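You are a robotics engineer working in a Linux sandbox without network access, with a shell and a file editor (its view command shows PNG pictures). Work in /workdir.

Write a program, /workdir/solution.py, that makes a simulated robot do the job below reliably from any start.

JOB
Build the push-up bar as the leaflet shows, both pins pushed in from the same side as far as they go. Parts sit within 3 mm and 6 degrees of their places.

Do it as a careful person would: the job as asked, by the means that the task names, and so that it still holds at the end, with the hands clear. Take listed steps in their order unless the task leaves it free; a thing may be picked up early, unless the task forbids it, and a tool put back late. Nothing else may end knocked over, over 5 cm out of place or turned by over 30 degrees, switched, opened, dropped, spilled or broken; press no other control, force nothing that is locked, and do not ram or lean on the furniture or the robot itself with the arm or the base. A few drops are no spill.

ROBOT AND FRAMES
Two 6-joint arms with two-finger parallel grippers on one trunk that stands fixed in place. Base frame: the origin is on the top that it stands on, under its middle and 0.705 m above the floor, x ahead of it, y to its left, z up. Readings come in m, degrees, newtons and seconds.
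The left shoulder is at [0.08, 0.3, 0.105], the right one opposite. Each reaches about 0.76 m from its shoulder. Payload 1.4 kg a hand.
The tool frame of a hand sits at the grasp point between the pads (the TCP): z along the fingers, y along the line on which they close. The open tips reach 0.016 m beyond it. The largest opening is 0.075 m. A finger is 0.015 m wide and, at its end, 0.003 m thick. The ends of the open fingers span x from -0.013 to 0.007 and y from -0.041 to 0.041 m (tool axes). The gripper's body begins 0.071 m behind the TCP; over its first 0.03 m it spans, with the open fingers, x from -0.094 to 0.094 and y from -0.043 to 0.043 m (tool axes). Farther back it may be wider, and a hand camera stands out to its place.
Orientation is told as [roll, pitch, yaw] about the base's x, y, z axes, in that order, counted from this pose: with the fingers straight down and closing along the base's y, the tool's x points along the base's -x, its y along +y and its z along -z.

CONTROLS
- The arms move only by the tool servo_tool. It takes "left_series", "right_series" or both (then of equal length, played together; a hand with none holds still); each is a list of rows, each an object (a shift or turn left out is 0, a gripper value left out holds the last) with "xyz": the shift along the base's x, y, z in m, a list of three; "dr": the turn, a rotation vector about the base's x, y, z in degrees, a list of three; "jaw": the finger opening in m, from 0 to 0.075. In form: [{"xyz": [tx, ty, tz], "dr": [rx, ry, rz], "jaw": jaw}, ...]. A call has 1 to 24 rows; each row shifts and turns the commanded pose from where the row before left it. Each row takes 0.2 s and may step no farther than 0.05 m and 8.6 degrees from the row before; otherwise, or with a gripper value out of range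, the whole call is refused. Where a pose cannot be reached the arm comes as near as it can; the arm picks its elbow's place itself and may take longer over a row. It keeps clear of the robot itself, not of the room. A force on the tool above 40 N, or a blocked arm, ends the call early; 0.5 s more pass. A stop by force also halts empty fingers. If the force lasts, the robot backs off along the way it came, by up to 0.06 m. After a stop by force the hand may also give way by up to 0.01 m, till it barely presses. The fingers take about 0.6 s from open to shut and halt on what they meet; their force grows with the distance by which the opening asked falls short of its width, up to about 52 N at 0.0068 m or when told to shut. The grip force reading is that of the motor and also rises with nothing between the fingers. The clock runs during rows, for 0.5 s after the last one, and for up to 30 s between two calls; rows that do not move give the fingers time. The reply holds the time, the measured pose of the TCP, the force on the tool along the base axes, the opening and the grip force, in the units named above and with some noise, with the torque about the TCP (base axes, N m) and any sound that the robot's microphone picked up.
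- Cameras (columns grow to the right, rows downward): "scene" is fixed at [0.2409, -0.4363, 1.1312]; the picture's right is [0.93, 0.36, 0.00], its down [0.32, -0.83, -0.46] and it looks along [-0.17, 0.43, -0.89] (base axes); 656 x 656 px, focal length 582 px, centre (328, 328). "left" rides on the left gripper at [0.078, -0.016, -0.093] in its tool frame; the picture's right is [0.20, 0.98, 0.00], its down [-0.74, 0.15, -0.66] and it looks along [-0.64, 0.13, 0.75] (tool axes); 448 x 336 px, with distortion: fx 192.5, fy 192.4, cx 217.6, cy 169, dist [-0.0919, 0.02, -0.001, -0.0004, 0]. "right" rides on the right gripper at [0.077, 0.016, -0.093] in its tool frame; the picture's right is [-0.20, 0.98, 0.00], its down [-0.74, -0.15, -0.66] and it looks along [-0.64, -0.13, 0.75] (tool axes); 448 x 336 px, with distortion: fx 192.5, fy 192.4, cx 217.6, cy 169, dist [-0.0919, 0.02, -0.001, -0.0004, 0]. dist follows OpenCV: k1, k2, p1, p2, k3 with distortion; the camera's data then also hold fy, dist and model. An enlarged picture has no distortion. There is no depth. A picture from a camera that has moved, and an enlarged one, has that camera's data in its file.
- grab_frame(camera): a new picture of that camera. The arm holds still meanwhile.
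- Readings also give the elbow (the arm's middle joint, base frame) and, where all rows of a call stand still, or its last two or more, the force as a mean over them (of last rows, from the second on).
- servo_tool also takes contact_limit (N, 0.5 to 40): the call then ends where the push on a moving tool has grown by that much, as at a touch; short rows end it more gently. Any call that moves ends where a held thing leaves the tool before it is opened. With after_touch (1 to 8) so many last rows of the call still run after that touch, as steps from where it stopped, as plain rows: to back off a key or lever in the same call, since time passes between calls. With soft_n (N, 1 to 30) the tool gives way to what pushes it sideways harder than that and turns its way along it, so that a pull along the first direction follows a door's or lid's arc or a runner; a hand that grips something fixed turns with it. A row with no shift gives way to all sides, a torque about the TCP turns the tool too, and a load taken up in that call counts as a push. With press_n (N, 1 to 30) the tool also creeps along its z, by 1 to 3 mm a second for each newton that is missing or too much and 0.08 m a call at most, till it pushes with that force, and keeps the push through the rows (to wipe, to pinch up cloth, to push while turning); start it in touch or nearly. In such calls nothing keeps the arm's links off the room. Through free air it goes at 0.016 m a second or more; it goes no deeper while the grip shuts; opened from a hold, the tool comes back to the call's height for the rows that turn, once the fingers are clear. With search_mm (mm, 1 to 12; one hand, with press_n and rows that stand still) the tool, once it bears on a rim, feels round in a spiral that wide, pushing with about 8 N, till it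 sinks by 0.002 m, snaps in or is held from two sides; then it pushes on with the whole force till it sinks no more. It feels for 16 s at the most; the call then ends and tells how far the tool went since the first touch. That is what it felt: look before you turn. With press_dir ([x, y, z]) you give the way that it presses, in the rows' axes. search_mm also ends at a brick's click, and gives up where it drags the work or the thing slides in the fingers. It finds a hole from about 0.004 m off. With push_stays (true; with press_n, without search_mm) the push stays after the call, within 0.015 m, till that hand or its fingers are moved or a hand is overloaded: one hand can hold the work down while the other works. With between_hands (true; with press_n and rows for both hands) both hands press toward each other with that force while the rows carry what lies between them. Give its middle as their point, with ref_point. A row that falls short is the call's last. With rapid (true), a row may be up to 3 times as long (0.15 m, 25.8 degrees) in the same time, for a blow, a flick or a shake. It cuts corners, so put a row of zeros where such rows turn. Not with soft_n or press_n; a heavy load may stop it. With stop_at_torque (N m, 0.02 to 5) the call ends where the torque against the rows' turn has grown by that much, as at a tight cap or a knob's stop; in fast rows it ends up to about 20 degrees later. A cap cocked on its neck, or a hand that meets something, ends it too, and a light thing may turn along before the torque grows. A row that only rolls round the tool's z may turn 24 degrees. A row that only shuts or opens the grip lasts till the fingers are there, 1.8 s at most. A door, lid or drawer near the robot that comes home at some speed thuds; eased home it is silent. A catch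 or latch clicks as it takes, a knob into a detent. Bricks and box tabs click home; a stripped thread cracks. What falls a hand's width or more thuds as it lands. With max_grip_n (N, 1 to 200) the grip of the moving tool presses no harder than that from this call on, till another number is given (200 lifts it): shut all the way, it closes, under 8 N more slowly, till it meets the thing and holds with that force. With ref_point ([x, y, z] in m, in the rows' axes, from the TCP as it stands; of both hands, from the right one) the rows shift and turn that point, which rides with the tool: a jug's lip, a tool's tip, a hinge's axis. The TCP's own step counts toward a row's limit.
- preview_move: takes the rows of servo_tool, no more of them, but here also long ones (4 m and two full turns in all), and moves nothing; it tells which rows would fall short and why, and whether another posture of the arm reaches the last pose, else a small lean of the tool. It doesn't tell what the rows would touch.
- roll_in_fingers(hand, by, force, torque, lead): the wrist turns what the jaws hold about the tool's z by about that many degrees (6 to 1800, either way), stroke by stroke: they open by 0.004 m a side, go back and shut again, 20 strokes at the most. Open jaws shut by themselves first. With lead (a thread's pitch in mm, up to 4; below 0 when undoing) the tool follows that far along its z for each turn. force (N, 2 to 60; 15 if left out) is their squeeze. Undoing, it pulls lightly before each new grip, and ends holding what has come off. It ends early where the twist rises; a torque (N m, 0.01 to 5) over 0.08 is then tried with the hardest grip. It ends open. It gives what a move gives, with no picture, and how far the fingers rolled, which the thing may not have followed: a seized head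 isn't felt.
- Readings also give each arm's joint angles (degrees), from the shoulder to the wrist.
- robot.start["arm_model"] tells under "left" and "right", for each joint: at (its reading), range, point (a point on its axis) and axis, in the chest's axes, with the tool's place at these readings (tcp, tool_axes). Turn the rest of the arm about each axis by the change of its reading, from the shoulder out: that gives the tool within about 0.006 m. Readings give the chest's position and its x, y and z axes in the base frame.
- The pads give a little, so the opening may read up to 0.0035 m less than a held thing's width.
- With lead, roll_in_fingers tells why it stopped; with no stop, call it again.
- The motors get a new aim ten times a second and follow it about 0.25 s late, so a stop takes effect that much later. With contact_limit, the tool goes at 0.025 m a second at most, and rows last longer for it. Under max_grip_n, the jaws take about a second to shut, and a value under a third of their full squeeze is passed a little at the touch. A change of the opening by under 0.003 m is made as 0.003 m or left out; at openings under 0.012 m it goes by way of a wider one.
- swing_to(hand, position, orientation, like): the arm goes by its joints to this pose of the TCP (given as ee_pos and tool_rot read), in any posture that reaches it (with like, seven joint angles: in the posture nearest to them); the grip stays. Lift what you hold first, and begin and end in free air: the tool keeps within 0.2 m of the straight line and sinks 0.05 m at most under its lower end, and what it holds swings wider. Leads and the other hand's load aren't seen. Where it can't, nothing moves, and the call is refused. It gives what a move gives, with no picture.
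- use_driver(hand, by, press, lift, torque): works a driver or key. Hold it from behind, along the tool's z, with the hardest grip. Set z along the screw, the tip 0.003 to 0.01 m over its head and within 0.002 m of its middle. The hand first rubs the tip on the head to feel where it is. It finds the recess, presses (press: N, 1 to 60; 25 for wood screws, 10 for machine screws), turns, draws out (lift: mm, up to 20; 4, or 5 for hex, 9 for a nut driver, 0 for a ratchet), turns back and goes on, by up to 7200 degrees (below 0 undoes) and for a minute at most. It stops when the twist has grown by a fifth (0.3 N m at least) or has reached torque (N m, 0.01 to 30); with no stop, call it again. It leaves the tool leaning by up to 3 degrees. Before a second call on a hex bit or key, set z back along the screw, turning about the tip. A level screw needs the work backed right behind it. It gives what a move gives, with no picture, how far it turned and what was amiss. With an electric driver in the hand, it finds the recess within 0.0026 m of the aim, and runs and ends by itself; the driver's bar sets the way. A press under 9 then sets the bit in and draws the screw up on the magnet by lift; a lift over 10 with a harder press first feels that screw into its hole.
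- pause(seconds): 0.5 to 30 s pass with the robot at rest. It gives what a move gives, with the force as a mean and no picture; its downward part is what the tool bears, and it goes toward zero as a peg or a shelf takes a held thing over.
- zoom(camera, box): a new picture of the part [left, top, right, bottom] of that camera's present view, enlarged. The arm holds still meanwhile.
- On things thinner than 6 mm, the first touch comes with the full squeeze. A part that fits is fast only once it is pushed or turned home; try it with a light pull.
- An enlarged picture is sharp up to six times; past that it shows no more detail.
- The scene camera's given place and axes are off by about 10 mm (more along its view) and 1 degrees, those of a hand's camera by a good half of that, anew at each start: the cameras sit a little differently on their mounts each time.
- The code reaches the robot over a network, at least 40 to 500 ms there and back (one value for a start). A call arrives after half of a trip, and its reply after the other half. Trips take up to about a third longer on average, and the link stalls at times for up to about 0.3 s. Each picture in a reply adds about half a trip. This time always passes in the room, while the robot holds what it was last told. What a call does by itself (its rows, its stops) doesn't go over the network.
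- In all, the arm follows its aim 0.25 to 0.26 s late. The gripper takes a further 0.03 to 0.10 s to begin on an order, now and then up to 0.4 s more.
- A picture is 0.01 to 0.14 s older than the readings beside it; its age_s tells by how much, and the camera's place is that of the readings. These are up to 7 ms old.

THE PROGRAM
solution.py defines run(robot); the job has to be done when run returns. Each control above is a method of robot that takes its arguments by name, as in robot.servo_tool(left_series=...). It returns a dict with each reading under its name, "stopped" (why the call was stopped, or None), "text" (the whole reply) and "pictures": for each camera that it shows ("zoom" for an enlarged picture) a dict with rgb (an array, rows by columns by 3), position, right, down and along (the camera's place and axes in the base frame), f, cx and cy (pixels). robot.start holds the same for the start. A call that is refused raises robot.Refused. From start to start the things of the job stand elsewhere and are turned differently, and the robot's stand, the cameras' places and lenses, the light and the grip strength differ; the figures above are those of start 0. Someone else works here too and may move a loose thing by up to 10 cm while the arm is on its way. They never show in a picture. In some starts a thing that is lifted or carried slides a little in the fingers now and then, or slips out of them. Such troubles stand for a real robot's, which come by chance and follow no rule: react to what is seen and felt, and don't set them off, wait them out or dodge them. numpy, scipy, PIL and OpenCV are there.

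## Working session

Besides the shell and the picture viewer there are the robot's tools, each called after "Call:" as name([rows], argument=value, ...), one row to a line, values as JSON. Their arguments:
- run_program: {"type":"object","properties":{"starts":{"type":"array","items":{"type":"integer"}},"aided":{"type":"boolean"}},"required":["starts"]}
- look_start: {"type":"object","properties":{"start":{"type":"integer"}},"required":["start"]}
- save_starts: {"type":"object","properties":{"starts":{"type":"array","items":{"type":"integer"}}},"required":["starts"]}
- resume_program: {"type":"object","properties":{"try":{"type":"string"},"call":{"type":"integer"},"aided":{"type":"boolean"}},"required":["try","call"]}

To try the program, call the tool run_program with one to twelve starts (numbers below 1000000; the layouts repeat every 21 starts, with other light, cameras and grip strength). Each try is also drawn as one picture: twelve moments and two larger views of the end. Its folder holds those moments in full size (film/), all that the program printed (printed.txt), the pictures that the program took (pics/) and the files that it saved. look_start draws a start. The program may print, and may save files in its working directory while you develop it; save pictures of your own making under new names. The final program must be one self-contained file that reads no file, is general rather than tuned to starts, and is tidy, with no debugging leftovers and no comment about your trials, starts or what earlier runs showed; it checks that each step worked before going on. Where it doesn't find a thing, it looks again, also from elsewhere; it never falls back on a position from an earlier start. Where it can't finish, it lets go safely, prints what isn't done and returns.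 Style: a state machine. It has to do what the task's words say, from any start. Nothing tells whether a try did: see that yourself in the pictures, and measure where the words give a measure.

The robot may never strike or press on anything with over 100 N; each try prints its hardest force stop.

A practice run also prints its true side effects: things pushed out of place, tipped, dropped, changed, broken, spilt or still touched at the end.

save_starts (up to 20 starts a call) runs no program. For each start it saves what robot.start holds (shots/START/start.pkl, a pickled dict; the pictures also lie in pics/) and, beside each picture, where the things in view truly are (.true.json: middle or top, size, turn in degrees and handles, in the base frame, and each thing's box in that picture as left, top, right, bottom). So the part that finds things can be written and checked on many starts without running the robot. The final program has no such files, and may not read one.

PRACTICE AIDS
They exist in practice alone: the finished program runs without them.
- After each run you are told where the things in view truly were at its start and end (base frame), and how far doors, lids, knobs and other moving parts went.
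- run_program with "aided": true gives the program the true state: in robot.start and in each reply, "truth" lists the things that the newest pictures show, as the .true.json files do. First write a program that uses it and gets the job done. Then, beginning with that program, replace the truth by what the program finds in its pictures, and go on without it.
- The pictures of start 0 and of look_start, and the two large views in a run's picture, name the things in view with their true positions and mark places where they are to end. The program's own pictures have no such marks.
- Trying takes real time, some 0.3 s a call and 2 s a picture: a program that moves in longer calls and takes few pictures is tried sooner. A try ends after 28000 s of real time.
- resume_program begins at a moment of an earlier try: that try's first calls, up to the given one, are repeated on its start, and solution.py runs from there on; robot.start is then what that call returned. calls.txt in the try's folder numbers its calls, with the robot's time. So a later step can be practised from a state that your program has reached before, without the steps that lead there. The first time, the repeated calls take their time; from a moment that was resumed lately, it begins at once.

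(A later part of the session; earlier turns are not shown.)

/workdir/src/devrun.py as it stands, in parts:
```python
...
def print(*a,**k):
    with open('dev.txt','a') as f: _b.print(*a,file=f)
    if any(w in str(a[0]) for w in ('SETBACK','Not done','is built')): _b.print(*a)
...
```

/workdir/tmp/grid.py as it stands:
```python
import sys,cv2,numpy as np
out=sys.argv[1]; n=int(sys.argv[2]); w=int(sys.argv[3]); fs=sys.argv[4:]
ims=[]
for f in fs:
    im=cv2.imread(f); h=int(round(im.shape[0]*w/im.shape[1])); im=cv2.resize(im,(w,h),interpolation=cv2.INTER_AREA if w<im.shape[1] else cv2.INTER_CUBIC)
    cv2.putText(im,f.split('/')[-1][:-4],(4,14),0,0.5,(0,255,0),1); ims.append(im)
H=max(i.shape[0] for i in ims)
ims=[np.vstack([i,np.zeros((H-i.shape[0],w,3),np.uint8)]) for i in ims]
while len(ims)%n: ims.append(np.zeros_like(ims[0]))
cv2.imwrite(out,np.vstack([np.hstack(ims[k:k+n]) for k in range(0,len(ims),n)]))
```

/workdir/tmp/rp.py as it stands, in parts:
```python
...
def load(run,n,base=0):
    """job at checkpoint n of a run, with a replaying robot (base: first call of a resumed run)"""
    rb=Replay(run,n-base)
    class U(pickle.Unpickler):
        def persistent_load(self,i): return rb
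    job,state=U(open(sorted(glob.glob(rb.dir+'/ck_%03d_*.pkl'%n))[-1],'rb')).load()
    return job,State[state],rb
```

View /workdir/tmp/g.jpg

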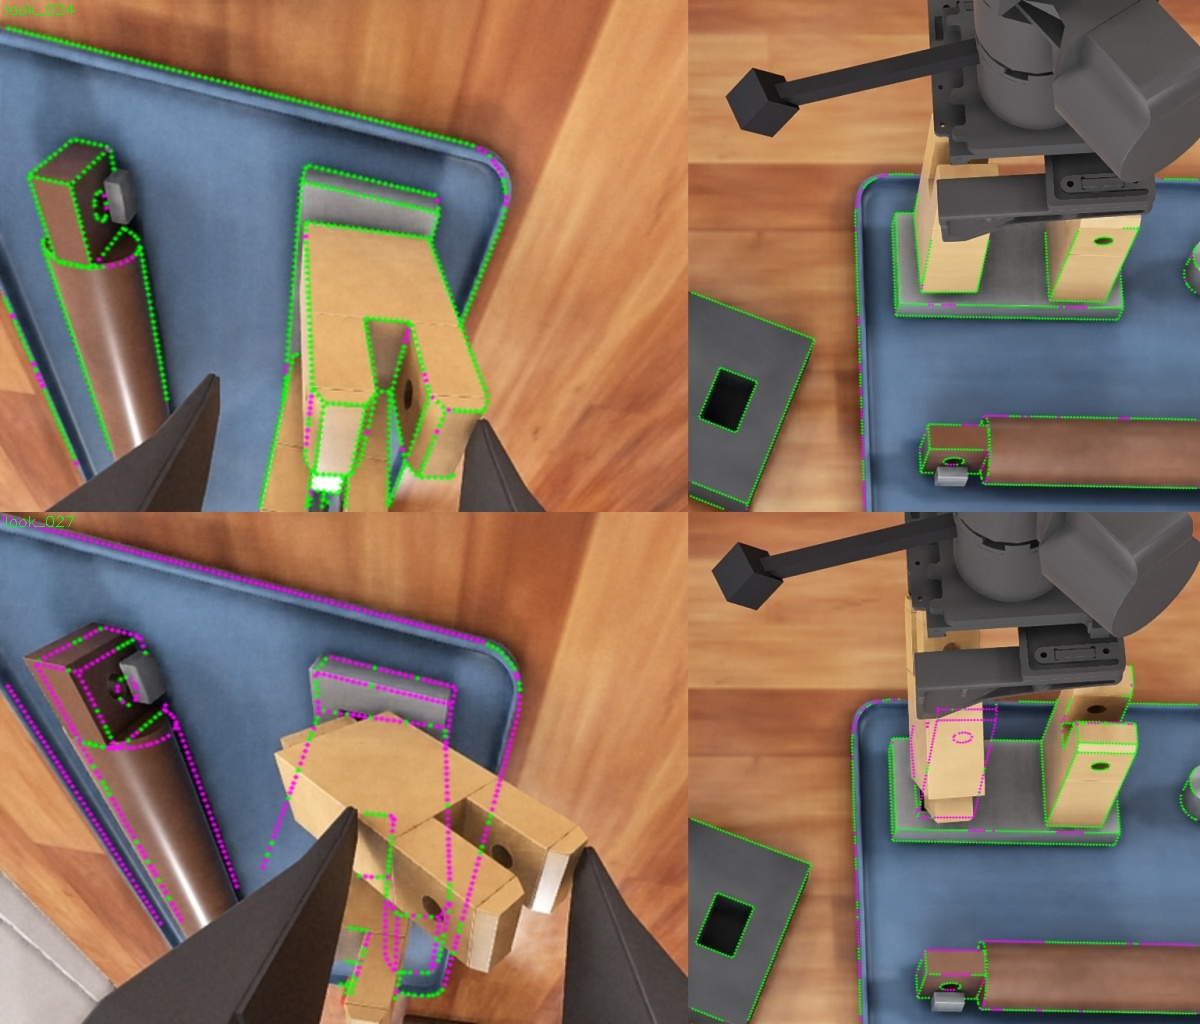

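```bash
cd /workdir && tail -42 runs/018_start17/dev.txt | cut -c1-250; cat src/shapes.py | sed -n 1,140p
```

```text
      short 60.2 aside 2.8 turned 0.1 (1.5 2.4) w16.4
   #234 [r s92/130 t78/161 u82/88 p96/39] [s s99/85 t89/75 u84/170 g93/135 p84/28] ERRupr(-2.4 -0.5 -0.5) ERRupr(-1.3 -2.4 0.2) ERRgri(-2.5 -1.1 -0.1) ERRpin(-3.1 0.3 0.7) ERRpin(-2.3 -2.0 -0.2) 1s
      short 61.2 aside 1.2 turned 0.4 (-0.1 1.2) w16.4
   #237 [r s98/126 t77/159 u90/85 p91/36] [s s99/77 t90/76 u86/156 g63/101 p97/23] dsock(0.5 0.5 1.2 -2.0 1.7 0.6) dfork(0.9 1.7 0.7 -0.1 -0.2 0.1) ERRupr(-2.4 -0.2 -0.5) ERRupr(-1.3 -1.9 -0.3) ERRgri(-2.4 -1.2 -0.6) ERRpin(-4.1 -0.4 -0.3) ERRpin(-2.
      short 54.3 aside 1.2 turned 2.3 (-1.0 -0.6) w16.4
   #240 [r s97/124 t75/161 u88/80 g100/19 p94/36] ERRsol(-1.6 -1.3 1.2) ERRupr(-2.6 -0.2 -0.5) ERRupr(-1.6 -2.8 -0.4) ERRgri(-2.7 -1.2 -0.4) ERRpin(-3.3 -0.3 0.6) ERRpin(-2.2 -2.2 -0.9) 0s
      short 56.5 aside 6.1 turned 2.1 (4.1 4.5) w16.4
   #244 [r s97/129 t77/147 u79/85 p94/36] [s s99/87 t89/73 u84/170 g92/143 p90/24] ERRupr(-2.4 -0.3 -0.5) ERRupr(-1.8 -2.2 0.0) ERRgri(-2.0 -0.9 -0.2) ERRpin(-3.0 -0.4 0.6) ERRpin(-2.4 -2.4 -0.4) 1s
      short 62.0 aside 2.5 turned 0.3 (-0.3 -2.4) w16.4
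   #248 [r s96/130 t78/159 u80/91 p97/36] [s s99/84 t89/75 u82/165 g93/136 p90/25] ERRupr(-2.3 -0.4 -0.5) ERRupr(-1.8 -2.2 0.1) ERRgri(-2.0 -0.9 -0.3) ERRpin(-3.0 -0.5 0.7) ERRpin(-2.4 -2.5 -0.1) 1s
      short 60.2 aside 1.7 turned 0.1 (0.4 1.7) w16.4
   #251 [r s93/125 t78/169 u87/89 p93/30] [s s99/78 t89/75 u86/158 g93/100] ERRupr(-2.3 -0.2 -0.5) ERRupr(-1.8 -2.1 -0.1) ERRgri(-2.0 -0.8 -0.3) ERRpin(-3.0 -0.4 0.6) ERRpin(-2.8 -2.0 -0.4) 1s
      short 48.0 aside 1.4 turned 0.4 (-1.1 -0.8) w16.4
PUSH #251 t=482
   #253 [r s98/123 t76/181 u89/95 g94/28 p95/26] ERRupr(-2.4 -0.2 -0.5) ERRupr(-1.6 -2.2 -0.2) ERRgri(-2.6 -2.2 -0.5) ERRpin(-3.1 -0.3 0.6) ERRpin(-2.2 -3.2 -0.7) 0s
      short 33.8 aside 1.6 turned 0.8 (-1.4 -0.9) w16.4
   #256 [r s97/121 t75/187 u80/97 g90/39 p91/23] [s s100/41 t89/75 u84/102 g77/41] ERRupr(-2.4 -0.0 -0.5) ERRupr(-0.9 -2.2 -0.2) ERRgri(-2.4 -1.9 -0.3) ERRpin(-3.1 -0.2 0.6) ERRpin(-2.1 -3.0 -0.2) 2s
      short 18.9 aside 1.0 turned 0.1 (-1.0 -0.2) w16.4
   #259 [r s97/117 t76/205 u86/103 g94/50 p91/20] [s s99/20 t89/80 u87/80 g95/24] ERRupr(-2.5 -0.0 -0.5) ERRupr(-0.9 -2.0 -0.1) ERRgri(-2.4 -1.7 -0.3) ERRpin(-3.1 -0.2 0.6) ERRpin(-2.2 -2.6 -0.4) 1s
      short 3.4 aside 1.0 turned 0.9 (-1.0 -0.4) w16.4
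   #262 [r s97/121 t68/212 u89/100 g97/50 p85/20] [s s99/34 t89/86 u90/84 g92/23] dsock(0.5 0.7 1.0 -1.5 0.7 -0.7) dfork(0.6 0.5 0.8 -0.5 -0.0 1.6) ERRupr(-2.4 -0.1 -0.5) ERRgri(-1.2 -2.1 -0.6) ERRpin(-4.0 -0.3 0.7) ERRpin(-1.4 -2.4 -1.3) 2s
      short 3.0 aside 0.7 turned 0.6 (-0.3 -0.6) w16.4
   #265 [r s99/119 t68/210 u91/99 g99/56 p78/19] [s s98/46 t89/92 u91/83 g87/21] dsock(0.6 1.2 1.2 -2.5 1.1 -0.5) dfork(1.1 0.8 1.4 -0.6 -0.1 2.0) ERRupr(-3.3 -1.2 -0.5) ERRgri(-1.9 -2.7 -0.0) ERRpin(-4.0 -0.4 -0.3) ERRpin(-1.6 -1.6 -1.7) 2s
      short 3.1 aside 0.5 turned 0.9 (0.1 -0.5) w16.4
   #268 [r s97/116 t68/207 u87/99 g99/55 p82/20] [s s99/58 t92/99 u91/71 g93/21] dsock(0.8 1.4 1.5 -3.0 1.5 -0.2) dfork(1.9 1.1 2.1 -1.1 0.1 2.4) ERRupr(-3.2 -1.3 -1.5) ERRupr(-1.8 -1.1 -1.2) ERRgri(-1.1 -3.1 -0.4) ERRpin(-3.8 -1.4 -0.3) 2s
      short 3.1 aside 1.3 turned 1.5 (0.8 -0.9) w16.4
   #271 [r s99/120 t66/203 u92/84 g71/89 p99/15] [s s93/62 t92/106 u85/65 g21/21] dsock(0.9 1.5 1.6 -3.4 2.3 -0.2) dfork(8.7 -1.1 4.1 4.2 -5.3 -10.9) ERRupr(-3.2 -2.3 -1.5) ERRgri(5.8 -3.8 1.6) ERRpin(-4.8 -3.4 -1.3) ERRpin(-1.3 -2.2 -1.7) 5s
      short 3.8 aside 0.8 turned 1.6 (0.7 -0.4) w16.4
RELEASE #271 t=510
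   #276 [r s9/134 t42/188 u22/101 g35/130 p26/26] [s s93/51 t94/156 u9/141 g18/65 p23/21] ERRsol(-1.5 -1.9 1.1) ERRupr(-2.2 -0.3 -0.5) ERRupr(-0.5 3.1 0.8) ERRgri(6.8 2.2 3.6) ERRpin(-2.8 0.6 0.7) ERRpin(-1.6 7.3 2.2) MISSING pin 4s
  SETBACK #276 Setback not seen as expected: pin
RECOVER #276 t=521
SURVEY #276 t=521
   confirm#285 pin True (0.5 -0.6 0.7 -0.2 -0.1 -0.0)
   confirm#286 pin True (-0.2 -1.1 1.8 -0.7 -0.6 0.0)
   [('sole', '(150.5 -72.9 23.6)', 26.0), ('tray', '(402.7 205.6 0.6)', 42.2)] [True, True, True, True, True]  ERRsol(-1.5 -1.9 1.1) ERRtra(-0.3 -2.4 0.6) ERRupr(-1.9 -0.8 -0.4) ERRupr(-1.1 -1.7 -0.6) ERRgri(-1.5 -0.7 -0.4) ERRpin(-2.2 -0.1 0.7) ERRp
CHOOSE #286 t=533
INSPECT #286 t=533
   confirm#293 pin True (0.5 -0.5 0.7 -0.2 -0.1 -0.0)
   confirm#294 pin True (-0.2 -1.0 1.7 -0.4 -0.5 0.0)
The push-up bar is built, with both pins pushed home from the same side.
   [('sole', '(150.5 -72.9 23.6)', 26.0), ('tray', '(402.7 205.6 0.6)', 42.2)] [True, True, True, True, True]  ERRsol(-1.5 -1.9 1.1) ERRtra(-0.3 -2.4 0.6) ERRupr(-1.9 -0.8 -0.4) ERRupr(-1.1 -1.7 -0.6) ERRgri(-1.5 -0.7 -0.4) ERRpin(-2.2 -0.1 0.7) ERRp

# ------------------------------------------------------------------ shapes

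def rectangle(length, width):
    return np.array([[-1, -1], [1, -1], [1, 1], [-1, 1]]) * [length / 2, width / 2]


def circle(radius, count=20):
    angles = np.arange(count) * 2 * math.pi / count
    return radius * np.c_[np.cos(angles), np.sin(angles)]


def rounded(length, width, radius, count=4):
    angles = np.linspace(0, math.pi / 2, count + 1)
    centres = rectangle(length - 2 * radius, width - 2 * radius)
    return np.vstack([c + radius * np.c_[np.cos(angles + k), np.sin(angles + k)]
                      for k, c in zip(np.radians([180, 270, 0, 90]), centres)])


def level(outline, z):
    return np.c_[outline, np.full(len(outline), z)]


def corners(xs, ys, zs):
    return np.array(list(itertools.product(xs, ys, zs)), float)


def rod(a, b, radius):
    """Corners of an eight-sided rod from a to b."""
    across = np.linalg.svd([np.subtract(b, a)])[2][1:]
    return np.vstack([end + circle(radius * 1.05, 8) @ across for end in (a, b)])


class Shape:
    """Edges that can show in a picture, and convex solids that hide or block other things.
    An edge marked as smooth shows only where it is part of the silhouette. The solids hide
    a margin beyond themselves; with gloss, the edges may seem to lie that far off."""

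    def __init__(self, margin=-0.0002, gloss=0.0):
        self.margin, self.gloss = margin, gloss
        self.edges, self.solids, self.hulls = np.zeros((0, 13)), [], []

    def edge(self, a, b, face1, face2, smooth=False):
        stops = np.linspace(a, b, math.ceil(np.linalg.norm(b - a) / 0.025) + 1)
        self.edges = np.vstack([self.edges, *([*p, *q, *face1, *face2, smooth] for p, q in zip(stops, stops[1:]))])

    def solid(self, points):
        planes = ConvexHull(points).equations
        self.solids.append(planes[np.unique(planes.round(6), axis=0, return_index=True)[1]])
        self.hulls.append(np.array(points, float))
        return self

    def prism(self, outline, low, high, frame=np.eye(4), caps=(0, 1), smooth=False):
        """The edges of an anticlockwise outline in the frame's x-y plane, drawn out along its z."""
        ring = [apply(frame, level(outline, z)) for z in (low, high)]
        axis = frame[:3, 2]
        sides = [unit(np.cross(b - a, axis)) for a, b in zip(ring[0], np.roll(ring[0], -1, 0))]
        for i, side in enumerate(sides):
            self.edge(ring[0][i], ring[1][i], sides[i - 1], side, smooth)
            for cap in caps:
                after = ring[cap][(i + 1) % len(sides)]
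                self.edge(ring[cap][i], after, side, axis * (2 * cap - 1), smooth)
        return self

    def block(self, size, low, high, at=(0, 0), caps=(0, 1)):
        outline = rectangle(*size) + at
        self.prism(outline, low, high, caps=caps)
        return self.solid(np.vstack([level(outline, low), level(outline, high)]))

    def lathe(self, profile, frame=np.eye(4), rims=None, count=36):
        """A convex profile of (radius, z), from low to high, turned about the frame's z."""
        rings = [apply(frame, level(circle(r, count), z)) for r, z in profile]
        steps = np.diff([(0, profile[0][1]), *profile, (0, profile[-1][1])], axis=0)
        outward = circle(1, 2 * count)[1::2]
        faces = [level(dz * outward, -dr) @ frame[:3, :3].T / math.hypot(dr, dz) for dr, dz in steps]
        for k, ring in enumerate(rings):
            for i in range(count):
                self.edge(ring[i], ring[(i + 1) % count], faces[k][i], faces[k + 1][i],
                          rims is not None and k not in rims)
                if k:
                    self.edge(rings[k - 1][i], ring[i], faces[k][i - 1], faces[k][i], True)
        return self.solid(np.vstack([ring[::2] for ring in rings]))

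    def loft(self, sections):
        """The silhouette of a body through four-cornered sections; the first is its tip."""
        for k, (a, b) in enumerate(zip(sections, sections[1:])):
            middle, faces = (a.mean(0) + b.mean(0)) / 2, []
            for i, j in zip(range(4), (1, 2, 3, 0)):
                face = unit(np.cross(a[j] - b[i], b[j] - a[i]))
                faces.append(face * np.sign(face @ ((a[i] + a[j] + b[i] + b[j]) / 4 - middle)))
            for i in range(4):
                self.edge(a[i], b[i], faces[i - 1], faces[i], True)
                if k == 0:
                    self.edge(a[i], a[(i + 1) % 4], faces[i], EZ, True)
            self.solid(np.vstack([a, b]))
        return self

    def opening(self, outline, frame):
        """The rim of a hole in the face whose outward normal is the frame's z."""
        ring = apply(frame, level(outline, 0))
        for a, b in zip(ring, np.roll(ring, -1, 0)):
            self.edge(a, b, frame[:3, 2], frame[:3, 2])
        return self


class Body:
    """A thing or camera, placed relative to its parent (none: the base frame)."""

    def __init__(self, name, shape=None, local=None, parent=None):
        self.name, self.shape, self.parent = name, shape, parent
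        self.local = np.eye(4) if local is None else local

    @property
    def pose(self):
        return self.local if self.parent is None else self.parent.pose @ self.local

    def place(self, where, parent=None):
        self.parent = parent
        self.local = where if parent is None else inv(parent.pose) @ where

    def chain(self):
        return [self] + (self.parent.chain() if self.parent else [])

    def cloud(self):
        return apply(self.pose, np.vstack(self.shape.hulls))


class Solids:
    """The solids of some bodies as they stand, in the base frame."""

    def __init__(self, bodies):
        self.planes, self.owners, balls = [], [], []
        for body in bodies:
            where = body.pose
            for planes, hull in zip(body.shape.solids, body.shape.hulls):
                normals = planes[:, :3] @ where[:3, :3].T
                self.planes.append(np.c_[normals, planes[:, 3] - normals @ where[:3, 3]])
                self.owners.append(body)
                middle = hull.mean(0)
                balls.append([*apply(where, middle), np.linalg.norm(hull - middle, axis=1).max()])
```

```bash
cd /workdir && cat > tmp/end.py <<'E'
import pickle,sys,glob,numpy as np
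np.set_printoptions(precision=1,suppress=True,linewidth=200)
def show(tr):
    tr={o['name']:o for o in tr}
    if 'bar sole' not in tr: return str(list(tr))
    s=tr['bar sole']; a=np.radians(s['yaw']); R=np.array([[np.cos(a),np.sin(a),0],[-np.sin(a),np.cos(a),0],[0,0,1]])
    return ' '.join('%s%s'%(k.replace('bar ','').replace('locking ','')[:3],(R@(np.array(o['centre'])-[*s['centre'][:2],0]))*1000) for k,o in tr.items() if any(w in k for w in('pin','upright','grip')))
for d in sorted(glob.glob('runs/%s*'%sys.argv[1])):
    L=pickle.load(open(d+'/log.pkl','rb'))
    T=[(i,r['truth']) for i,(_,_,r) in enumerate(L) if r.get('truth')]
    if not T: continue
    if len(sys.argv)>2:
        for i,t in T:
            if i>=int(sys.argv[2]): print(i,show(t))
    else: print(d,show([t for i,t in T if any(o['name']=='bar sole' for o in t) and len(t)>6][-1]))
E
python tmp/end.py 018; python tmp/end.py 018_start17 256 | cut -c1-220; python tmp/grid.py tmp/g.jpg 1 1100 runs/018_start17/look_259.jpg runs/018_start17/look_271.jpg runs/018_start17/look_276.jpg
```

```text
runs/018_start11 gri[  0.6   0.8 102. ] upr[105.2   0.2  66. ] pin[105.5  -6.2 101. ]
runs/018_start17 gri[ -0.4  -0.9 102. ] upr[104.7   0.1  66. ] pin[105.2  -7.9 101. ]
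runs/018_start18 gri[ -0.9   0.5 102. ] upr[104.9   1.8  66. ] pin[463.3 150.5  41. ]
runs/018_start4 gri[ -0.7  -0.7 102. ] upr[104.7  -0.8  66. ] pin[105.1  -8.6 101. ]
runs/018_start7 gri[  0.4  -0.9 102. ] upr[105.1  -1.   66. ] pin[104.6  -9.1 101. ]
runs/018_start8 gri[ -0.4  -0.9 102. ] upr[104.9   0.8  66. ] pin[105.5  -5.9 101. ]
256 gri[  1.3   0.5 102. ] upr[105.1   1.   66. ] pin[105.3 -23.6 102. ]
257 gri[  1.3   0.5 102. ] upr[105.1   1.   66. ] pin[106.1  -8.3 102. ]
258 gri[  1.3   0.5 102. ] upr[105.1   1.   66. ] pin[106.1  -8.3 102. ]
259 gri[  1.3   0.5 102. ] upr[105.1   1.   66. ] pin[106.1  -8.3 102. ]
260 gri[  0.9   1.8 103. ] upr[105.5   1.9  67. ] pin[106.5  -5.2 103. ]
261 gri[  0.9   1.8 103. ] upr[105.5   1.9  67. ] pin[106.5  -5.2 103. ]
262 gri[  0.9   1.8 103. ] upr[105.5   1.9  67. ] pin[106.5  -5.2 103. ]
263 gri[  1.3   2.7 103. ] upr[106.    2.8  68. ] pin[106.9  -4.3 104. ]
264 gri[  1.3   2.7 103. ] upr[106.    2.8  68. ] pin[106.9  -4.3 104. ]
265 gri[  2.2   2.3 103. ] upr[106.    2.8  68. ] pin[106.9  -4.3 104. ]
266 gri[  2.7   3.2 104. ] upr[107.3   3.3  68. ] pin[107.4  -3.4 104. ]
267 gri[  2.7   3.2 104. ] upr[107.3   3.3  68. ] pin[107.4  -3.4 104. ]
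268 gri[  2.7   3.2 104. ] upr[107.3   3.3  68. ] pin[107.4  -3.4 104. ]
269 gri[  3.5   5.  104. ] upr[107.7   4.2  68. ] pin[109.1  -2.1 105. ]
270 gri[  3.5   5.  104. ] upr[107.7   4.2  68. ] pin[109.1  -2.1 105. ]
271 gri[  3.5   5.  104. ] upr[107.7   4.2  68. ] pin[109.1  -2.1 105. ]
272 gri[  3.6   2.7 104. ] upr[107.3   3.3  68. ] pin[109.2  -4.3 105. ]
273 gri[  0.4   0.9 103. ] upr[105.5   1.9  67. ] pin[105.6  -4.8 102. ]
274 gri[ -0.4  -0.9 102. ] upr[104.7   0.1  66. ] pin[105.2  -7.9 101. ]
275 gri[ -0.4  -0.9 102. ] upr[104.7   0.1  66. ] pin[105.2  -7.9 101. ]
276 gri[ -0.4  -0.9 102. ] upr[104.7   0.1  66. ] pin[105.2  -7.9 101. ]
277 gri[ -0.4  -0.9 102. ] upr[104.7   0.1  66. ] pin[105.2  -7.9 101. ]
278 gri[ -0.4  -0.9 102. ] upr[104.7   0.1  66. ] pin[105.2  -7.9 101. ]
279 gri[ -0.4  -0.9 102. ] upr[104.7   0.1  66. ] pin[105.2  -7.9 101. ]
280 gri[ -0.4  -0.9 102. ] upr[104.7   0.1  66. ] pin[105.2  -7.9 101. ]
281 gri[ -0.4  -0.9 102. ] upr[104.7   0.1  66. ] pin[105.2  -7.9 101. ]
282 gri[ -0.4  -0.9 102. ] upr[104.7   0.1  66. ] pin[105.2  -7.9 101. ]
283 gri[ -0.4  -0.9 102. ] upr[104.7   0.1  66. ] pin[105.2  -7.9 101. ]
284 gri[ -0.4  -0.9 102. ] upr[104.7   0.1  66. ] pin[105.2  -7.9 101. ]
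285 gri[ -0.4  -0.9 102. ] upr[104.7   0.1  66. ] pin[105.2  -7.9 101. ]
286 gri[ -0.4  -0.9 102. ] upr[104.7   0.1  66. ] pin[105.2  -7.9 101. ]
287 gri[ -0.4  -0.9 102. ] upr[104.7   0.1  66. ] pin[105.2  -7.9 101. ]
288 gri[ -0.4  -0.9 102. ] upr[104.7   0.1  66. ] pin[105.2  -7.9 101. ]
289 gri[ -0.4  -0.9 102. ] upr[104.7   0.1  66. ] pin[105.2  -7.9 101. ]
290 gri[ -0.4  -0.9 102. ] upr[104.7   0.1  66. ] pin[105.2  -7.9 101. ]
291 gri[ -0.4  -0.9 102. ] upr[104.7   0.1  66. ] pin[105.2  -7.9 101. ]
292 gri[ -0.4  -0.9 102. ] upr[104.7   0.1  66. ] pin[105.2  -7.9 101. ]
293 gri[ -0.4  -0.9 102. ] upr[104.7   0.1  66. ] pin[105.2  -7.9 101. ]
294 gri[ -0.4  -0.9 102. ] upr[104.7   0.1  66. ] pin[105.2  -7.9 101. ]
```

View /workdir/tmp/g.jpg

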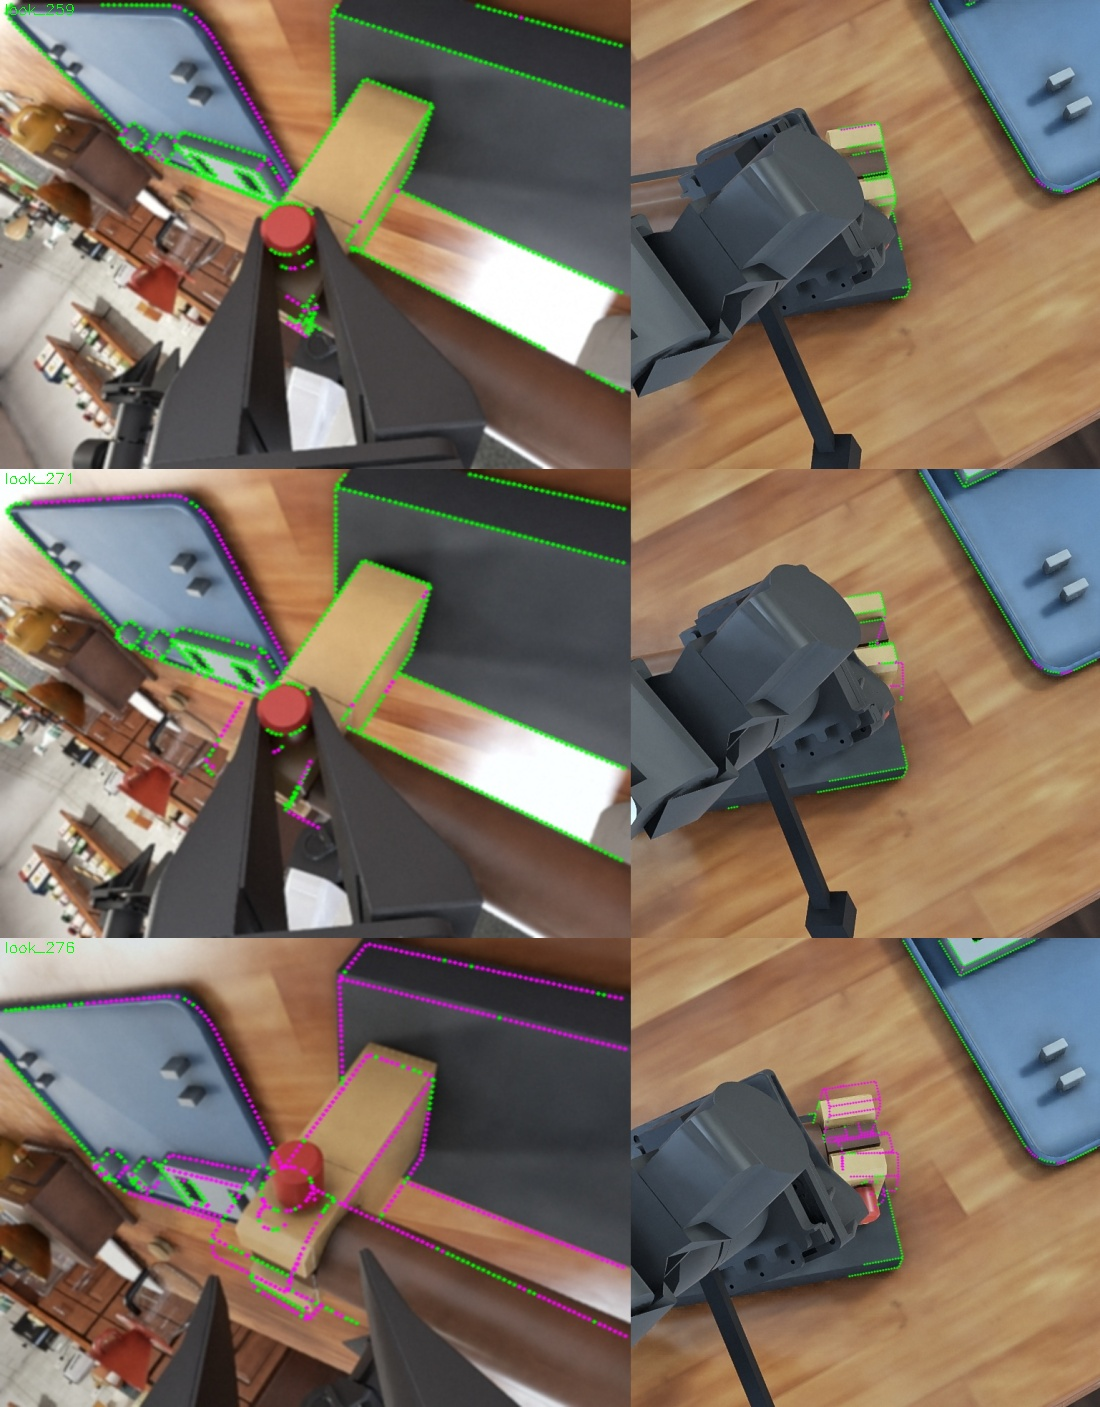

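```bash
cd /workdir && grep -n "PIN_SHAFT, \|^PIN_\|^UPRIGHT\|^TENON\|^SOLE\|^BAR\|HOLE_Z *=\|^SOCKET\|^TRAY" src/shapes.py | head; cat > tmp/end.py <<'E'
import pickle,sys,glob,numpy as np
np.set_printoptions(precision=1,suppress=True,linewidth=200)
def show(tr):
    s=[o for o in tr if o['name']=='bar sole']
    if not s: return None
    s=s[0]; a=np.radians(s['yaw']); R=np.array([[np.cos(a),np.sin(a),0],[-np.sin(a),np.cos(a),0],[0,0,1]])
    L=[(o['name'],(R@(np.array(o['centre'])-[*s['centre'][:2],0]))*1000) for o in tr if any(w in o['name'] for w in('pin','upright','grip'))]
    return ' '.join('%s(%.1f %.1f %.0f)'%([w for w in('pin','upr','gri') if w in k][0],*c) for k,c in sorted(L,key=lambda x:(x[1][0]>-50,x[1][0]>50,x[0])) if abs(c[0])<150)
for d in sorted(glob.glob('runs/%s*'%sys.argv[1])):
    L=pickle.load(open(d+'/log.pkl','rb'))
    T=[(i,n,show(r['truth'])) for i,(n,_,r) in enumerate(L) if r.get('truth')]
    T=[t for t in T if t[2]]
    if not T: continue
    if len(sys.argv)>2:
        last=None
        for i,n,t in T:
            if int(sys.argv[2])<=i<=int((sys.argv[3:] or [9999])[0]) and t!=last: print(i,n[:5],t); last=t
    else: print(d,T[-1][2])
E
python tmp/end.py 01[78]; grep -n "^PUSH\|^RELEASE" runs/018_start4/dev.txt runs/018_start7/dev.txt | cut -d: -f1,3 | tr '\n' ' '
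```

```text
173:SOLE_HEIGHT, SOCKET_X, TENON = 0.024, 0.105, 0.016
174:UPRIGHT_HALF, UPRIGHT_TOP, HOLE_Z = 0.025, 0.1, 0.078
175:BAR_RADIUS, PIN_RADIUS, PIN_HEAD, PIN_SHAFT = 0.018, 0.009, 0.018, 0.056
176:TRAY_FLOOR, RACK_TOP = 0.004, 0.02
177:SOCKET = rectangle(0.021, 0.031)
runs/017_start3 upr(-105.2 -0.3 66) pin(-104.9 -7.5 101) gri(-0.3 1.4 102) upr(104.3 0.9 66) pin(104.2 -5.0 101)
runs/017_start4 upr(-104.7 -0.6 66) pin(-104.9 -6.2 101) gri(0.0 0.0 102) upr(104.7 -0.8 66) pin(103.0 -88.5 106)
runs/017_start5 upr(-105.4 -0.6 66) pin(-105.8 -6.5 101) gri(0.0 0.0 102) upr(104.9 -0.2 66) pin(105.3 -6.6 101)
runs/017_start6 upr(-104.7 -0.0 66) pin(-104.7 -7.1 101) gri(0.0 0.0 102) upr(104.7 -0.0 66) pin(105.4 -6.4 101)
runs/018_start11 upr(-104.6 0.6 66) pin(-104.3 -5.8 101) gri(0.6 0.8 102) upr(105.2 0.2 66) pin(105.5 -6.2 101)
runs/018_start17 upr(-105.1 -1.0 66) pin(-105.0 -7.7 101) gri(-0.4 -0.9 102) upr(104.7 0.1 66) pin(105.2 -7.9 101)
runs/018_start18 upr(-105.3 -0.4 66) gri(-0.9 0.5 102) upr(104.9 1.8 66)
runs/018_start4 upr(-104.7 -0.6 66) pin(-104.3 -7.0 101) gri(-0.7 -0.7 102) upr(104.7 -0.8 66) pin(105.1 -8.6 101)
runs/018_start7 upr(-104.7 0.1 66) pin(-104.7 -6.6 101) gri(0.4 -0.9 102) upr(105.1 -1.0 66) pin(104.6 -9.1 101)
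runs/018_start8 upr(-105.3 -1.7 66) pin(-105.7 -8.0 101) gri(-0.4 -0.9 102) upr(104.9 0.8 66) pin(105.5 -5.9 101)
runs/018_start4/dev.txt:PUSH #61 t=86 runs/018_start4/dev.txt:RELEASE #64 t=89 runs/018_start4/dev.txt:PUSH #105 t=137 runs/018_start4/dev.txt:RELEASE #108 t=141 runs/018_start4/dev.txt:PUSH #140 t=183 runs/018_start4/dev.txt:RELEASE #149 t=192 runs/018_start4/dev.txt:RELEASE #170 t=228 runs/018_start4/dev.txt:PUSH #214 t=303 runs/018_start4/dev.txt:RELEASE #229 t=316 runs/018_start4/dev.txt:RELEASE #253 t=364 runs/018_start4/dev.txt:PUSH #283 t=414 runs/018_start4/dev.txt:RELEASE #295 t=432 runs/018_start7/dev.txt:PUSH #60 t=84 runs/018_start7/dev.txt:RELEASE #63 t=87 runs/018_start7/dev.txt:PUSH #88 t=121 runs/018_start7/dev.txt:RELEASE #91 t=124 runs/018_start7/dev.txt:PUSH #125 t=171 runs/018_start7/dev.txt:RELEASE #134 t=180 runs/018_start7/dev.txt:RELEASE #156 t=215 runs/018_start7/dev.txt:PUSH #200 t=288 runs/018_start7/dev.txt:RELEASE #212 t=302 runs/018_start7/dev.txt:RELEASE #236 t=347 runs/018_start7/dev.txt:PUSH #272 t=401 runs/018_start7/dev.txt:RELEASE #288 t=416 
```

```bash
cd /workdir && python tmp/end.py 018_start4 288 | cut -c1-200; echo; python tmp/end.py 018_start7 281; echo; python tmp/end.py 018_start8 286;  tail -14 runs/018_start4/dev.txt | cut -c1-230; tail -12 runs/018_start7/dev.txt | cut -c1-230; python tmp/grid.py tmp/g.jpg 1 1300 runs/018_start7/look_288.jpg runs/018_start7/look_294.jpg; ls runs/018_start7/pics | tail -8
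```

```text
288 zoom upr(-104.7 -0.6 66) pin(-104.3 -7.0 101) gri(-0.7 -0.7 102) upr(105.4 -0.1 66) pin(105.2 -26.3 103)
290 servo upr(-104.7 -0.6 66) pin(-104.3 -7.0 101) gri(-0.7 -0.7 102) upr(105.4 -0.1 66) pin(105.0 -12.9 103)
293 servo upr(-104.7 -0.6 66) pin(-105.0 -7.7 101) gri(-0.7 0.7 102) upr(104.7 0.6 66) pin(104.5 -5.1 103)
296 servo upr(-104.7 -0.6 66) pin(-105.7 -6.9 101) gri(-0.7 0.7 102) upr(104.7 0.6 66) pin(104.5 -5.1 103)
297 servo upr(-104.7 -0.6 66) pin(-104.3 -7.0 101) gri(-0.7 -0.7 102) upr(104.7 -0.8 66) pin(105.1 -8.6 101)

281 zoom upr(-105.1 1.0 66) pin(-105.6 -4.8 102) gri(-0.4 3.1 103) upr(104.2 3.0 67) pin(104.4 -22.5 104)
282 servo upr(-104.7 0.1 66) pin(-104.7 -6.6 101) gri(0.5 1.3 103) upr(105.1 1.2 67) pin(105.9 -9.5 104)
285 servo upr(-104.7 0.1 66) pin(-104.7 -6.6 101) gri(0.5 1.3 103) upr(105.1 1.2 67) pin(106.0 -2.8 104)
290 servo upr(-104.7 0.1 66) pin(-104.7 -6.6 101) gri(0.4 -0.9 102) upr(105.1 -1.0 66) pin(104.6 -9.1 101)

286 zoom upr(-105.3 -1.7 66) pin(-105.7 -8.0 101) gri(0.0 0.0 102) upr(104.9 0.8 66) pin(104.9 -10.0 103)
288 servo upr(-105.3 -1.7 66) pin(-105.7 -8.0 101) gri(0.0 0.0 102) upr(105.3 1.7 66) pin(104.9 -4.6 103)
293 servo upr(-105.3 -1.7 66) pin(-105.7 -8.0 101) gri(-0.4 -0.9 102) upr(104.9 0.8 66) pin(105.5 -5.9 101)
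   #292 [l t92/50 u77/197 g80/175] [r s94/23 t74/227 u91/174 g80/88] ERRupr(-1.7 3.2 0.7) ERRgri(0.5 1.7 0.1) ERRpin(-3.0 3.9 1.9) 3s
      short 6.5 aside 0.1 turned 0.7 (0.1 -0.1) w16.7
   #295 [l t94/51 u78/193 g76/168 p96/25] [r s67/24 t78/248 u95/159 g82/90] dsock(0.2 0.0 0.6 -1.1 0.1 0.1) ERRupr(-2.2 3.6 0.6) ERRpin(-3.5 5.3 1.9) 3s
      short -0.3 aside 0.3 turned 0.5 (-0.1 0.3) w16.7
RELEASE #295 t=432
   #300 [l s99/19 t96/57 u86/163 g82/150 p94/24] [r s75/37 t77/239 u92/183 g89/97 p99/46] dL(0.7 -1.2 -0.5 -0.1 -0.7 -0.1) dpin(0.9 -1.5 1.1 -0.2 0.7 0.0) ERRupr(-1.8 3.4 0.6) ERRpin(-3.2 4.1 1.9) ERRpin(0.5 2.1 -0.1) 1s
  released  ERRpin(-0.8 2.4 1.4)
CHOOSE #302 t=440
INSPECT #302 t=440
   confirm#309 upright True (-0.1 1.2 0.4 -0.0 -0.2 0.3)
   confirm#310 grip bar True (-1.7 -0.2 0.8 -0.4 -0.0 0.5)
   confirm#311 pin True (0.2 -0.4 1.7 -0.3 0.6 -0.2)
The push-up bar is built, with both pins pushed home from the same side.
   [('sole', '(214.0 4.5 23.7)', 46.1), ('tray', '(494.4 269.1 0.2)', 38.3)] [True, True, True, True, True]  ERRsol(1.0 0.5 1.2) ERRtra(1.3 0.2 0.2) ERRupr(-0.8 1.8 -0.4) ERRupr(1.8 0.2 -0.4) ERRgri(1.0 1.5 -0.3) ERRpin(-1.5 1.7 0
      short 6.7 aside 1.4 turned 1.3 (1.0 -1.0) w16.5
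   #288 [l s97/45 t86/52 u82/251 g83/156 p83/21] [r s96/42 t79/224 u95/170 g84/74 p89/22] [s s95/281 t100/107 u95/22 u98/55 g100/46] dL(0.7 -1.2 0.1 0.1 0.1 0.2) dsock(0.5 0.6 1.9 -2.6 0.3 -0.0) dfork(1.1 2.3 1.4 -4.7 0.0 1.3) ERR
      short 0.5 aside 1.4 turned 1.2 (0.1 -1.4) w16.5
RELEASE #288 t=416
   #294 [l s92/86 t66/49 u78/228 g83/147 p96/25] [r s42/40 t58/215 u77/190 g55/86 p100/50] [s s97/309 t100/120 u94/20 u21/189 g19/157 p41/49] dL(6.9 0.1 -2.4 0.2 -1.8 0.1) dR(-6.0 5.2 -2.6 1.5 1.6 -0.6) dpin(0.6 -1.4 1.6 0.3 0.4 -
  released  ERRpin(-5.8 4.8 2.7)
CHOOSE #296 t=423
INSPECT #296 t=423
   confirm#301 upright True (-0.2 1.1 -0.1 -0.2 0.1 0.3)
   confirm#305 pin True (-0.6 -0.9 0.9 -0.2 -0.5 -0.0)
The push-up bar is built, with both pins pushed home from the same side.
   [('sole', '(207.8 -14.6 23.8)', 63.9), ('tray', '(444.9 237.7 -0.2)', 34.9)] [True, True, True, True, True]  ERRsol(-0.2 0.3 1.3) ERRtra(-2.1 1.8 -0.2) ERRpin(-2.5 2.1 0.6)
342_zoom.json
342_zoom.png
343_zoom.json
343_zoom.png
344_zoom.json
344_zoom.png
345_zoom.json
345_zoom.png
```

View /workdir/tmp/g.jpg

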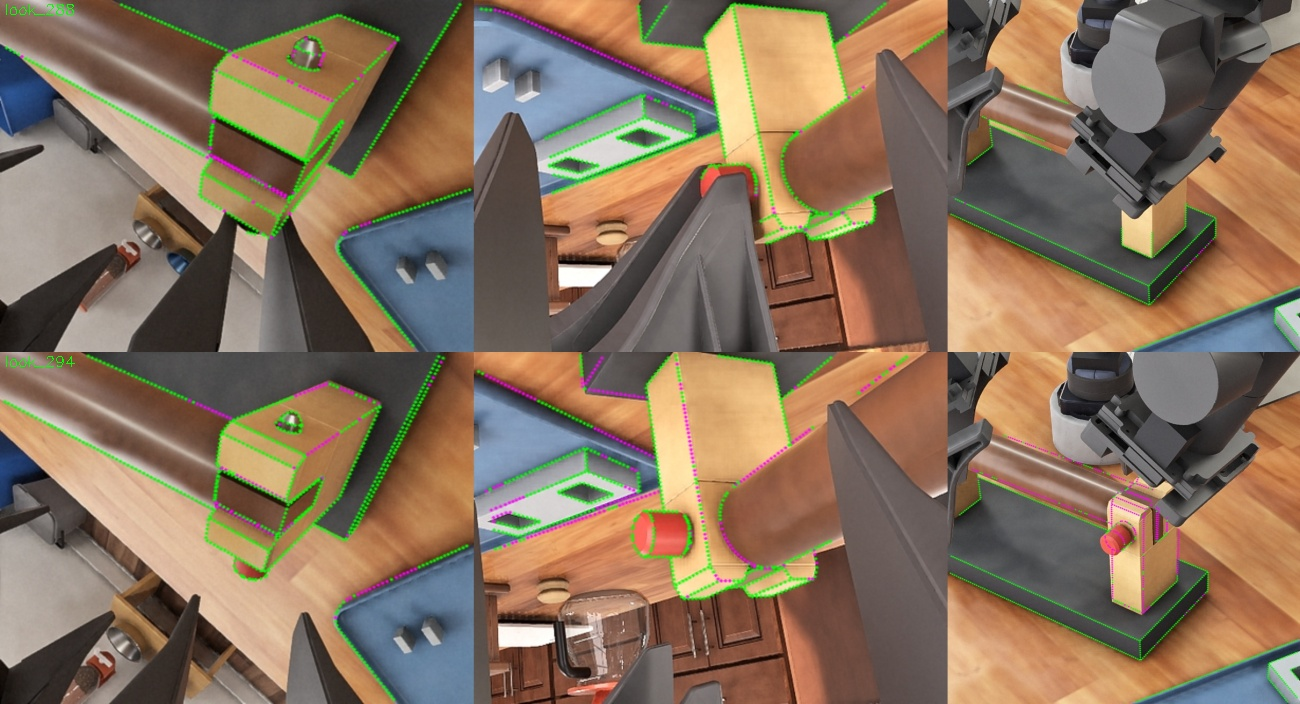

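```bash
cd /workdir && sed -n 140,292p src/shapes.py; cat tmp/ed.py mk.sh tmp/lib.py; cp -r src old/src_018
```

```text
                balls.append([*apply(where, middle), np.linalg.norm(hull - middle, axis=1).max()])
        self.balls, self.stack = np.array(balls), np.vstack(self.planes)
        self.firsts = np.cumsum([0] + [len(planes) for planes in self.planes[:-1]])

    def distance(self, points):
        """At least how far each point is from the nearest solid."""
        heights = self.stack[:, :3] @ points.T + self.stack[:, 3:]
        return np.maximum.reduceat(heights, self.firsts).min(0)

    def hide(self, camera, points, owner=None):
        """Which points of the owner lie behind or in a solid, seen from the camera."""
        eye, hidden = camera.pose[:3, 3], np.zeros(len(points), bool)
        rays, centres = points - eye, self.balls[:, :3] - eye
        lengths, along = np.maximum((rays * rays).sum(1), 1e-12), centres @ rays.T
        share = np.clip(along / lengths, 0, 1)
        apart = (centres * centres).sum(1)[:, None] - 2 * share * along + share * share * lengths
        close = apart < (self.balls[:, 3:] + 0.005) ** 2
        for k in np.flatnonzero(close.any(1)):
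            near, planes, body = np.flatnonzero(close[k] & ~hidden), self.planes[k], self.owners[k]
            if body is not camera and len(near):
                margin = -0.0002 if body is owner else body.shape.margin
                height = planes[:, :3] @ eye + planes[:, 3] - margin
                slope = rays[near] @ planes[:, :3].T
                cut = -height / np.where(np.abs(slope) < 1e-12, 1e-12, slope)
                enter = np.where(slope < -1e-12, cut, 0).max(1)
                leave = np.where(slope >= -1e-12, cut, 1).min(1)
                hidden[near] = np.maximum(enter, 0) < np.minimum(leave, 1)
        return hidden


# ------------------------------------------------------- things of the job

ALONG_X = pose(rotation=np.array([EY, EZ, EX]).T)
SOLE_HEIGHT, SOCKET_X, TENON = 0.024, 0.105, 0.016
UPRIGHT_HALF, UPRIGHT_TOP, HOLE_Z = 0.025, 0.1, 0.078
BAR_RADIUS, PIN_RADIUS, PIN_HEAD, PIN_SHAFT = 0.018, 0.009, 0.018, 0.056
TRAY_FLOOR, RACK_TOP = 0.004, 0.02
SOCKET = rectangle(0.021, 0.031)


def facing_y(side, y, x, z):
    return pose([x, side * y, z], turn(EX, -90 * side))


def sole_shape():
    """Origin in the middle of the top face. It stands on low feet."""
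    shape = Shape().block((0.27, 0.1), 0.003 - SOLE_HEIGHT, 0)
    for end in (-1, 1):
        shape.opening(SOCKET, pose([end * SOCKET_X, 0, 0]))
    return shape


def socket_shape():
    return Shape().opening(SOCKET, np.eye(4)).solid(np.vstack([level(SOCKET, z) for z in (-TENON, 0)]))


def upright_shape():
    """Origin in the middle of the shoulder, the slot along x."""
    half, xs = 0.0249, (-0.0149, 0.0149)
    cheek = [(half, 0.0942), (0.0221, 0.0998), (0.011, 0.0998), (0.0075, 0.0942), (0.0075, 0.0602)]
    outline = np.array([(-half, 0), (half, 0), *cheek, *[(-y, z) for y, z in cheek[::-1]]])
    shape = Shape().prism(outline, *xs, ALONG_X).solid(corners(xs, (-half, half), (0, 0.0602)))
    for side in (-1, 1):
        section = cheek[:4] + [(0.0075, 0.05), (half, 0.05)]
        shape.solid([[x, side * y, z] for x in xs for y, z in section])
        shape.opening(circle(0.0048), facing_y(side, half, 0, HOLE_Z))
    return shape.block((0.0198, 0.0298), -TENON, 0, caps=(0,))


def bar_shape():
    """Origin in the middle, the length along x, the holes along y."""
    shape = Shape().lathe([(0.0179, -0.0886), (0.0179, 0.0886)], ALONG_X)
    for end in (-1, 1):
        shape.block((0.031, 0.0135), -BAR_RADIUS, BAR_RADIUS, at=(end * 0.1045, 0))
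        for side in (-1, 1):
            shape.opening(circle(0.0053), facing_y(side, 0.00675, end * SOCKET_X, 0))
    return shape


def pin_shape():
    """Origin under the head, the shaft along -z."""
    head = [(0.008, 0), (PIN_RADIUS, 0.001), (PIN_RADIUS, PIN_HEAD - 0.002), (0.007, PIN_HEAD)]
    shaft = [(0.0016, -PIN_SHAFT), (0.004, 0.0024 - PIN_SHAFT), (0.004, 0)]
    return Shape(gloss=0.0006).lathe(head, rims=(1, 2)).lathe(shaft, rims=(1,))


def tray_shape():
    """Origin on the table under the middle; with the rack, the pin holders and the bar's clips."""
    shape = Shape().prism(rounded(0.3002, 0.2206, 0.0215), 0.003, 0.0104, smooth=True)
    shape.solid(corners((-0.14, 0.14), (-0.1, 0.1), (0, TRAY_FLOOR)))
    shape.block((0.12, 0.054), TRAY_FLOOR, RACK_TOP, at=(-0.07, 0.055))
    for x in (-0.105, -0.035):
        shape.opening(rectangle(0.022, 0.032), pose([x, 0.055, RACK_TOP]))
    for x in (0.04, 0.105):
        shape.lathe([(0.012, TRAY_FLOOR), (0.012, 0.028)], pose([x, 0.055, 0]))
        shape.opening(circle(0.0068), pose([x, 0.055, 0.028]))
    for s in (-1, 1):
        shape.solid(corners((-0.135, 0.135), (s * 0.105, s * 0.109), (0.003, 0.01)))
        shape.solid(corners((s * 0.145, s * 0.149), (-0.095, 0.095), (0.003, 0.01)))
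        for y in (-0.0655, -0.0445):
            shape.solid(corners((s * 0.097, s * 0.113), (y - 0.003, y + 0.003), (TRAY_FLOOR, 0.018)))
    return shape


# ----------------------------------------------------------- robot's shape

def stand_shape():
    """The arms' base plates and the camera pole, in the base frame."""
    shape = Shape(margin=0.003)
    for hand in SIDE:
        plate = rounded(0.07, 0.2, 0.007, 1) + arm_foot(hand)[:2]
        shape.prism(plate, 0, 0.002, smooth=True)
    shape.solid(rod((0, 0, 0), (0, 0, 0.045), 0.052)).solid(rod((0, 0, 0), (0, 0, 0.1), 0.036))
    return shape.solid(rod((0, 0, 0), (0, 0, 0.8), 0.021)).solid(rod((0, 0, 0.7), (0, 0, 0.85), 0.06))


def link_shapes():
    """Foot, upper arm, forearm and wrist link, each in the frame that links() gives."""
    sets = [
        [rod((0, 0, 0.003), (0, 0, 0.07), 0.038), rod((0.02, -0.04, 0.105), (0.02, 0.04, 0.105), 0.04)],
        [corners((-0.035, 0.035), (-0.04, 0.04), (0, UPPER_ARM + 0.04))],
        [corners((-0.04, 0.07), (-0.045, 0.045), (-0.03, 0.09)),
         corners((0.05, FOREARM + 0.03), (-0.033, 0.033), (0.03, 0.09))],
        [corners((-0.03, 0.035), (-0.035, 0.035), (-0.06, 0.03)),
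         rod((0.03, 0, -WRIST_LINK), (0.085, 0, -WRIST_LINK), 0.03)],
    ]
    shapes = [Shape(margin=0.012) for _ in sets]
    for shape, solids in zip(shapes, sets):
        for points in solids:
            shape.solid(points)
    return shapes


def palm_shape():
    shape = Shape(margin=0.005).solid(corners((-0.094, 0.012), (-0.043, 0.043), (-0.09, -0.06)))
    shape.solid(rod((-0.044, 0, -0.085), (-0.044, 0, -0.18), 0.03))
    return shape.solid(rod((-0.02, 0, -0.125), (0.06, 0, -0.12), 0.008))


def finger_sections(side):
    """Cross sections of a finger from its tip back, with its pad in the plane y = 0."""
    table = [(0.016, 0.0057, -0.0047, 0.0029, 0.0026), (0.0, 0.0068, -0.0184, 0.0047, 0.006),
             (-0.02, 0.0085, -0.0316, 0.0087, 0.0118), (-0.04, 0.0089, -0.0453, 0.0168, 0.02),
             (-0.052, 0.01, -0.092, 0.028, 0.028), (-0.07, 0.01, -0.092, 0.032, 0.032)]
    return np.array([[(front, 0, z), (front, side * thick, z), (back, side * stout, z), (back, 0, z)]
                     for z, front, back, thick, stout in table])


def finger_shape(side):
    sections = finger_sections(side)
    shape = Shape(margin=0.002).loft(sections[:4])
    return shape.solid(np.vstack(sections[3:5])).solid(np.vstack(sections[4:]))

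def sub(path, old, new):
    path='/workdir/src/%s.py'%path; s=open(path).read(); assert s.count(old)==1,(path,old,s.count(old)); open(path,'w').write(s.replace(old,new))
def cut(path,a,b,new):
    path='/workdir/src/%s.py'%path; s=open(path).read(); i=s.index(a); j=s.index(b,i) if b else len(s); open(path,'w').write(s[:i]+new+s[j:])
#!/bin/bash
# mk.sh [checkpoint] [extra.py]
cd /workdir/src; (cat head.py kin.py shapes.py kinds.py vis.py find.py arm.py world.py plan.py job.py dev.py devrun.py; echo "RESUME='${1:+/workdir/$1}'"; [ -n "$2" ] && cat $2) > ../solution.py; cd ..; python -c "import solution"
import os,json,pickle,glob,sys,time
os.chdir('/workdir')
exec(''.join(open('src/%s.py'%n).read() for n in 'head kin shapes kinds vis find arm world plan job dev'.split() if os.path.exists('src/%s.py'%n)))
def montage(ims,n,path,w=None):
    if w: ims=[cv2.resize(i,(w,int(i.shape[0]*w/i.shape[1])),interpolation=cv2.INTER_AREA) for i in ims]
    H=max(i.shape[0] for i in ims); W=max(i.shape[1] for i in ims)
    ims=[np.pad(i,((0,H-i.shape[0]),(0,W-i.shape[1]),(0,0))) for i in ims]
    while len(ims)%n: ims.append(ims[0]*0)
    cv2.imwrite(path,np.vstack([np.hstack(ims[k:k+n]) for k in range(0,len(ims),n)]))
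```

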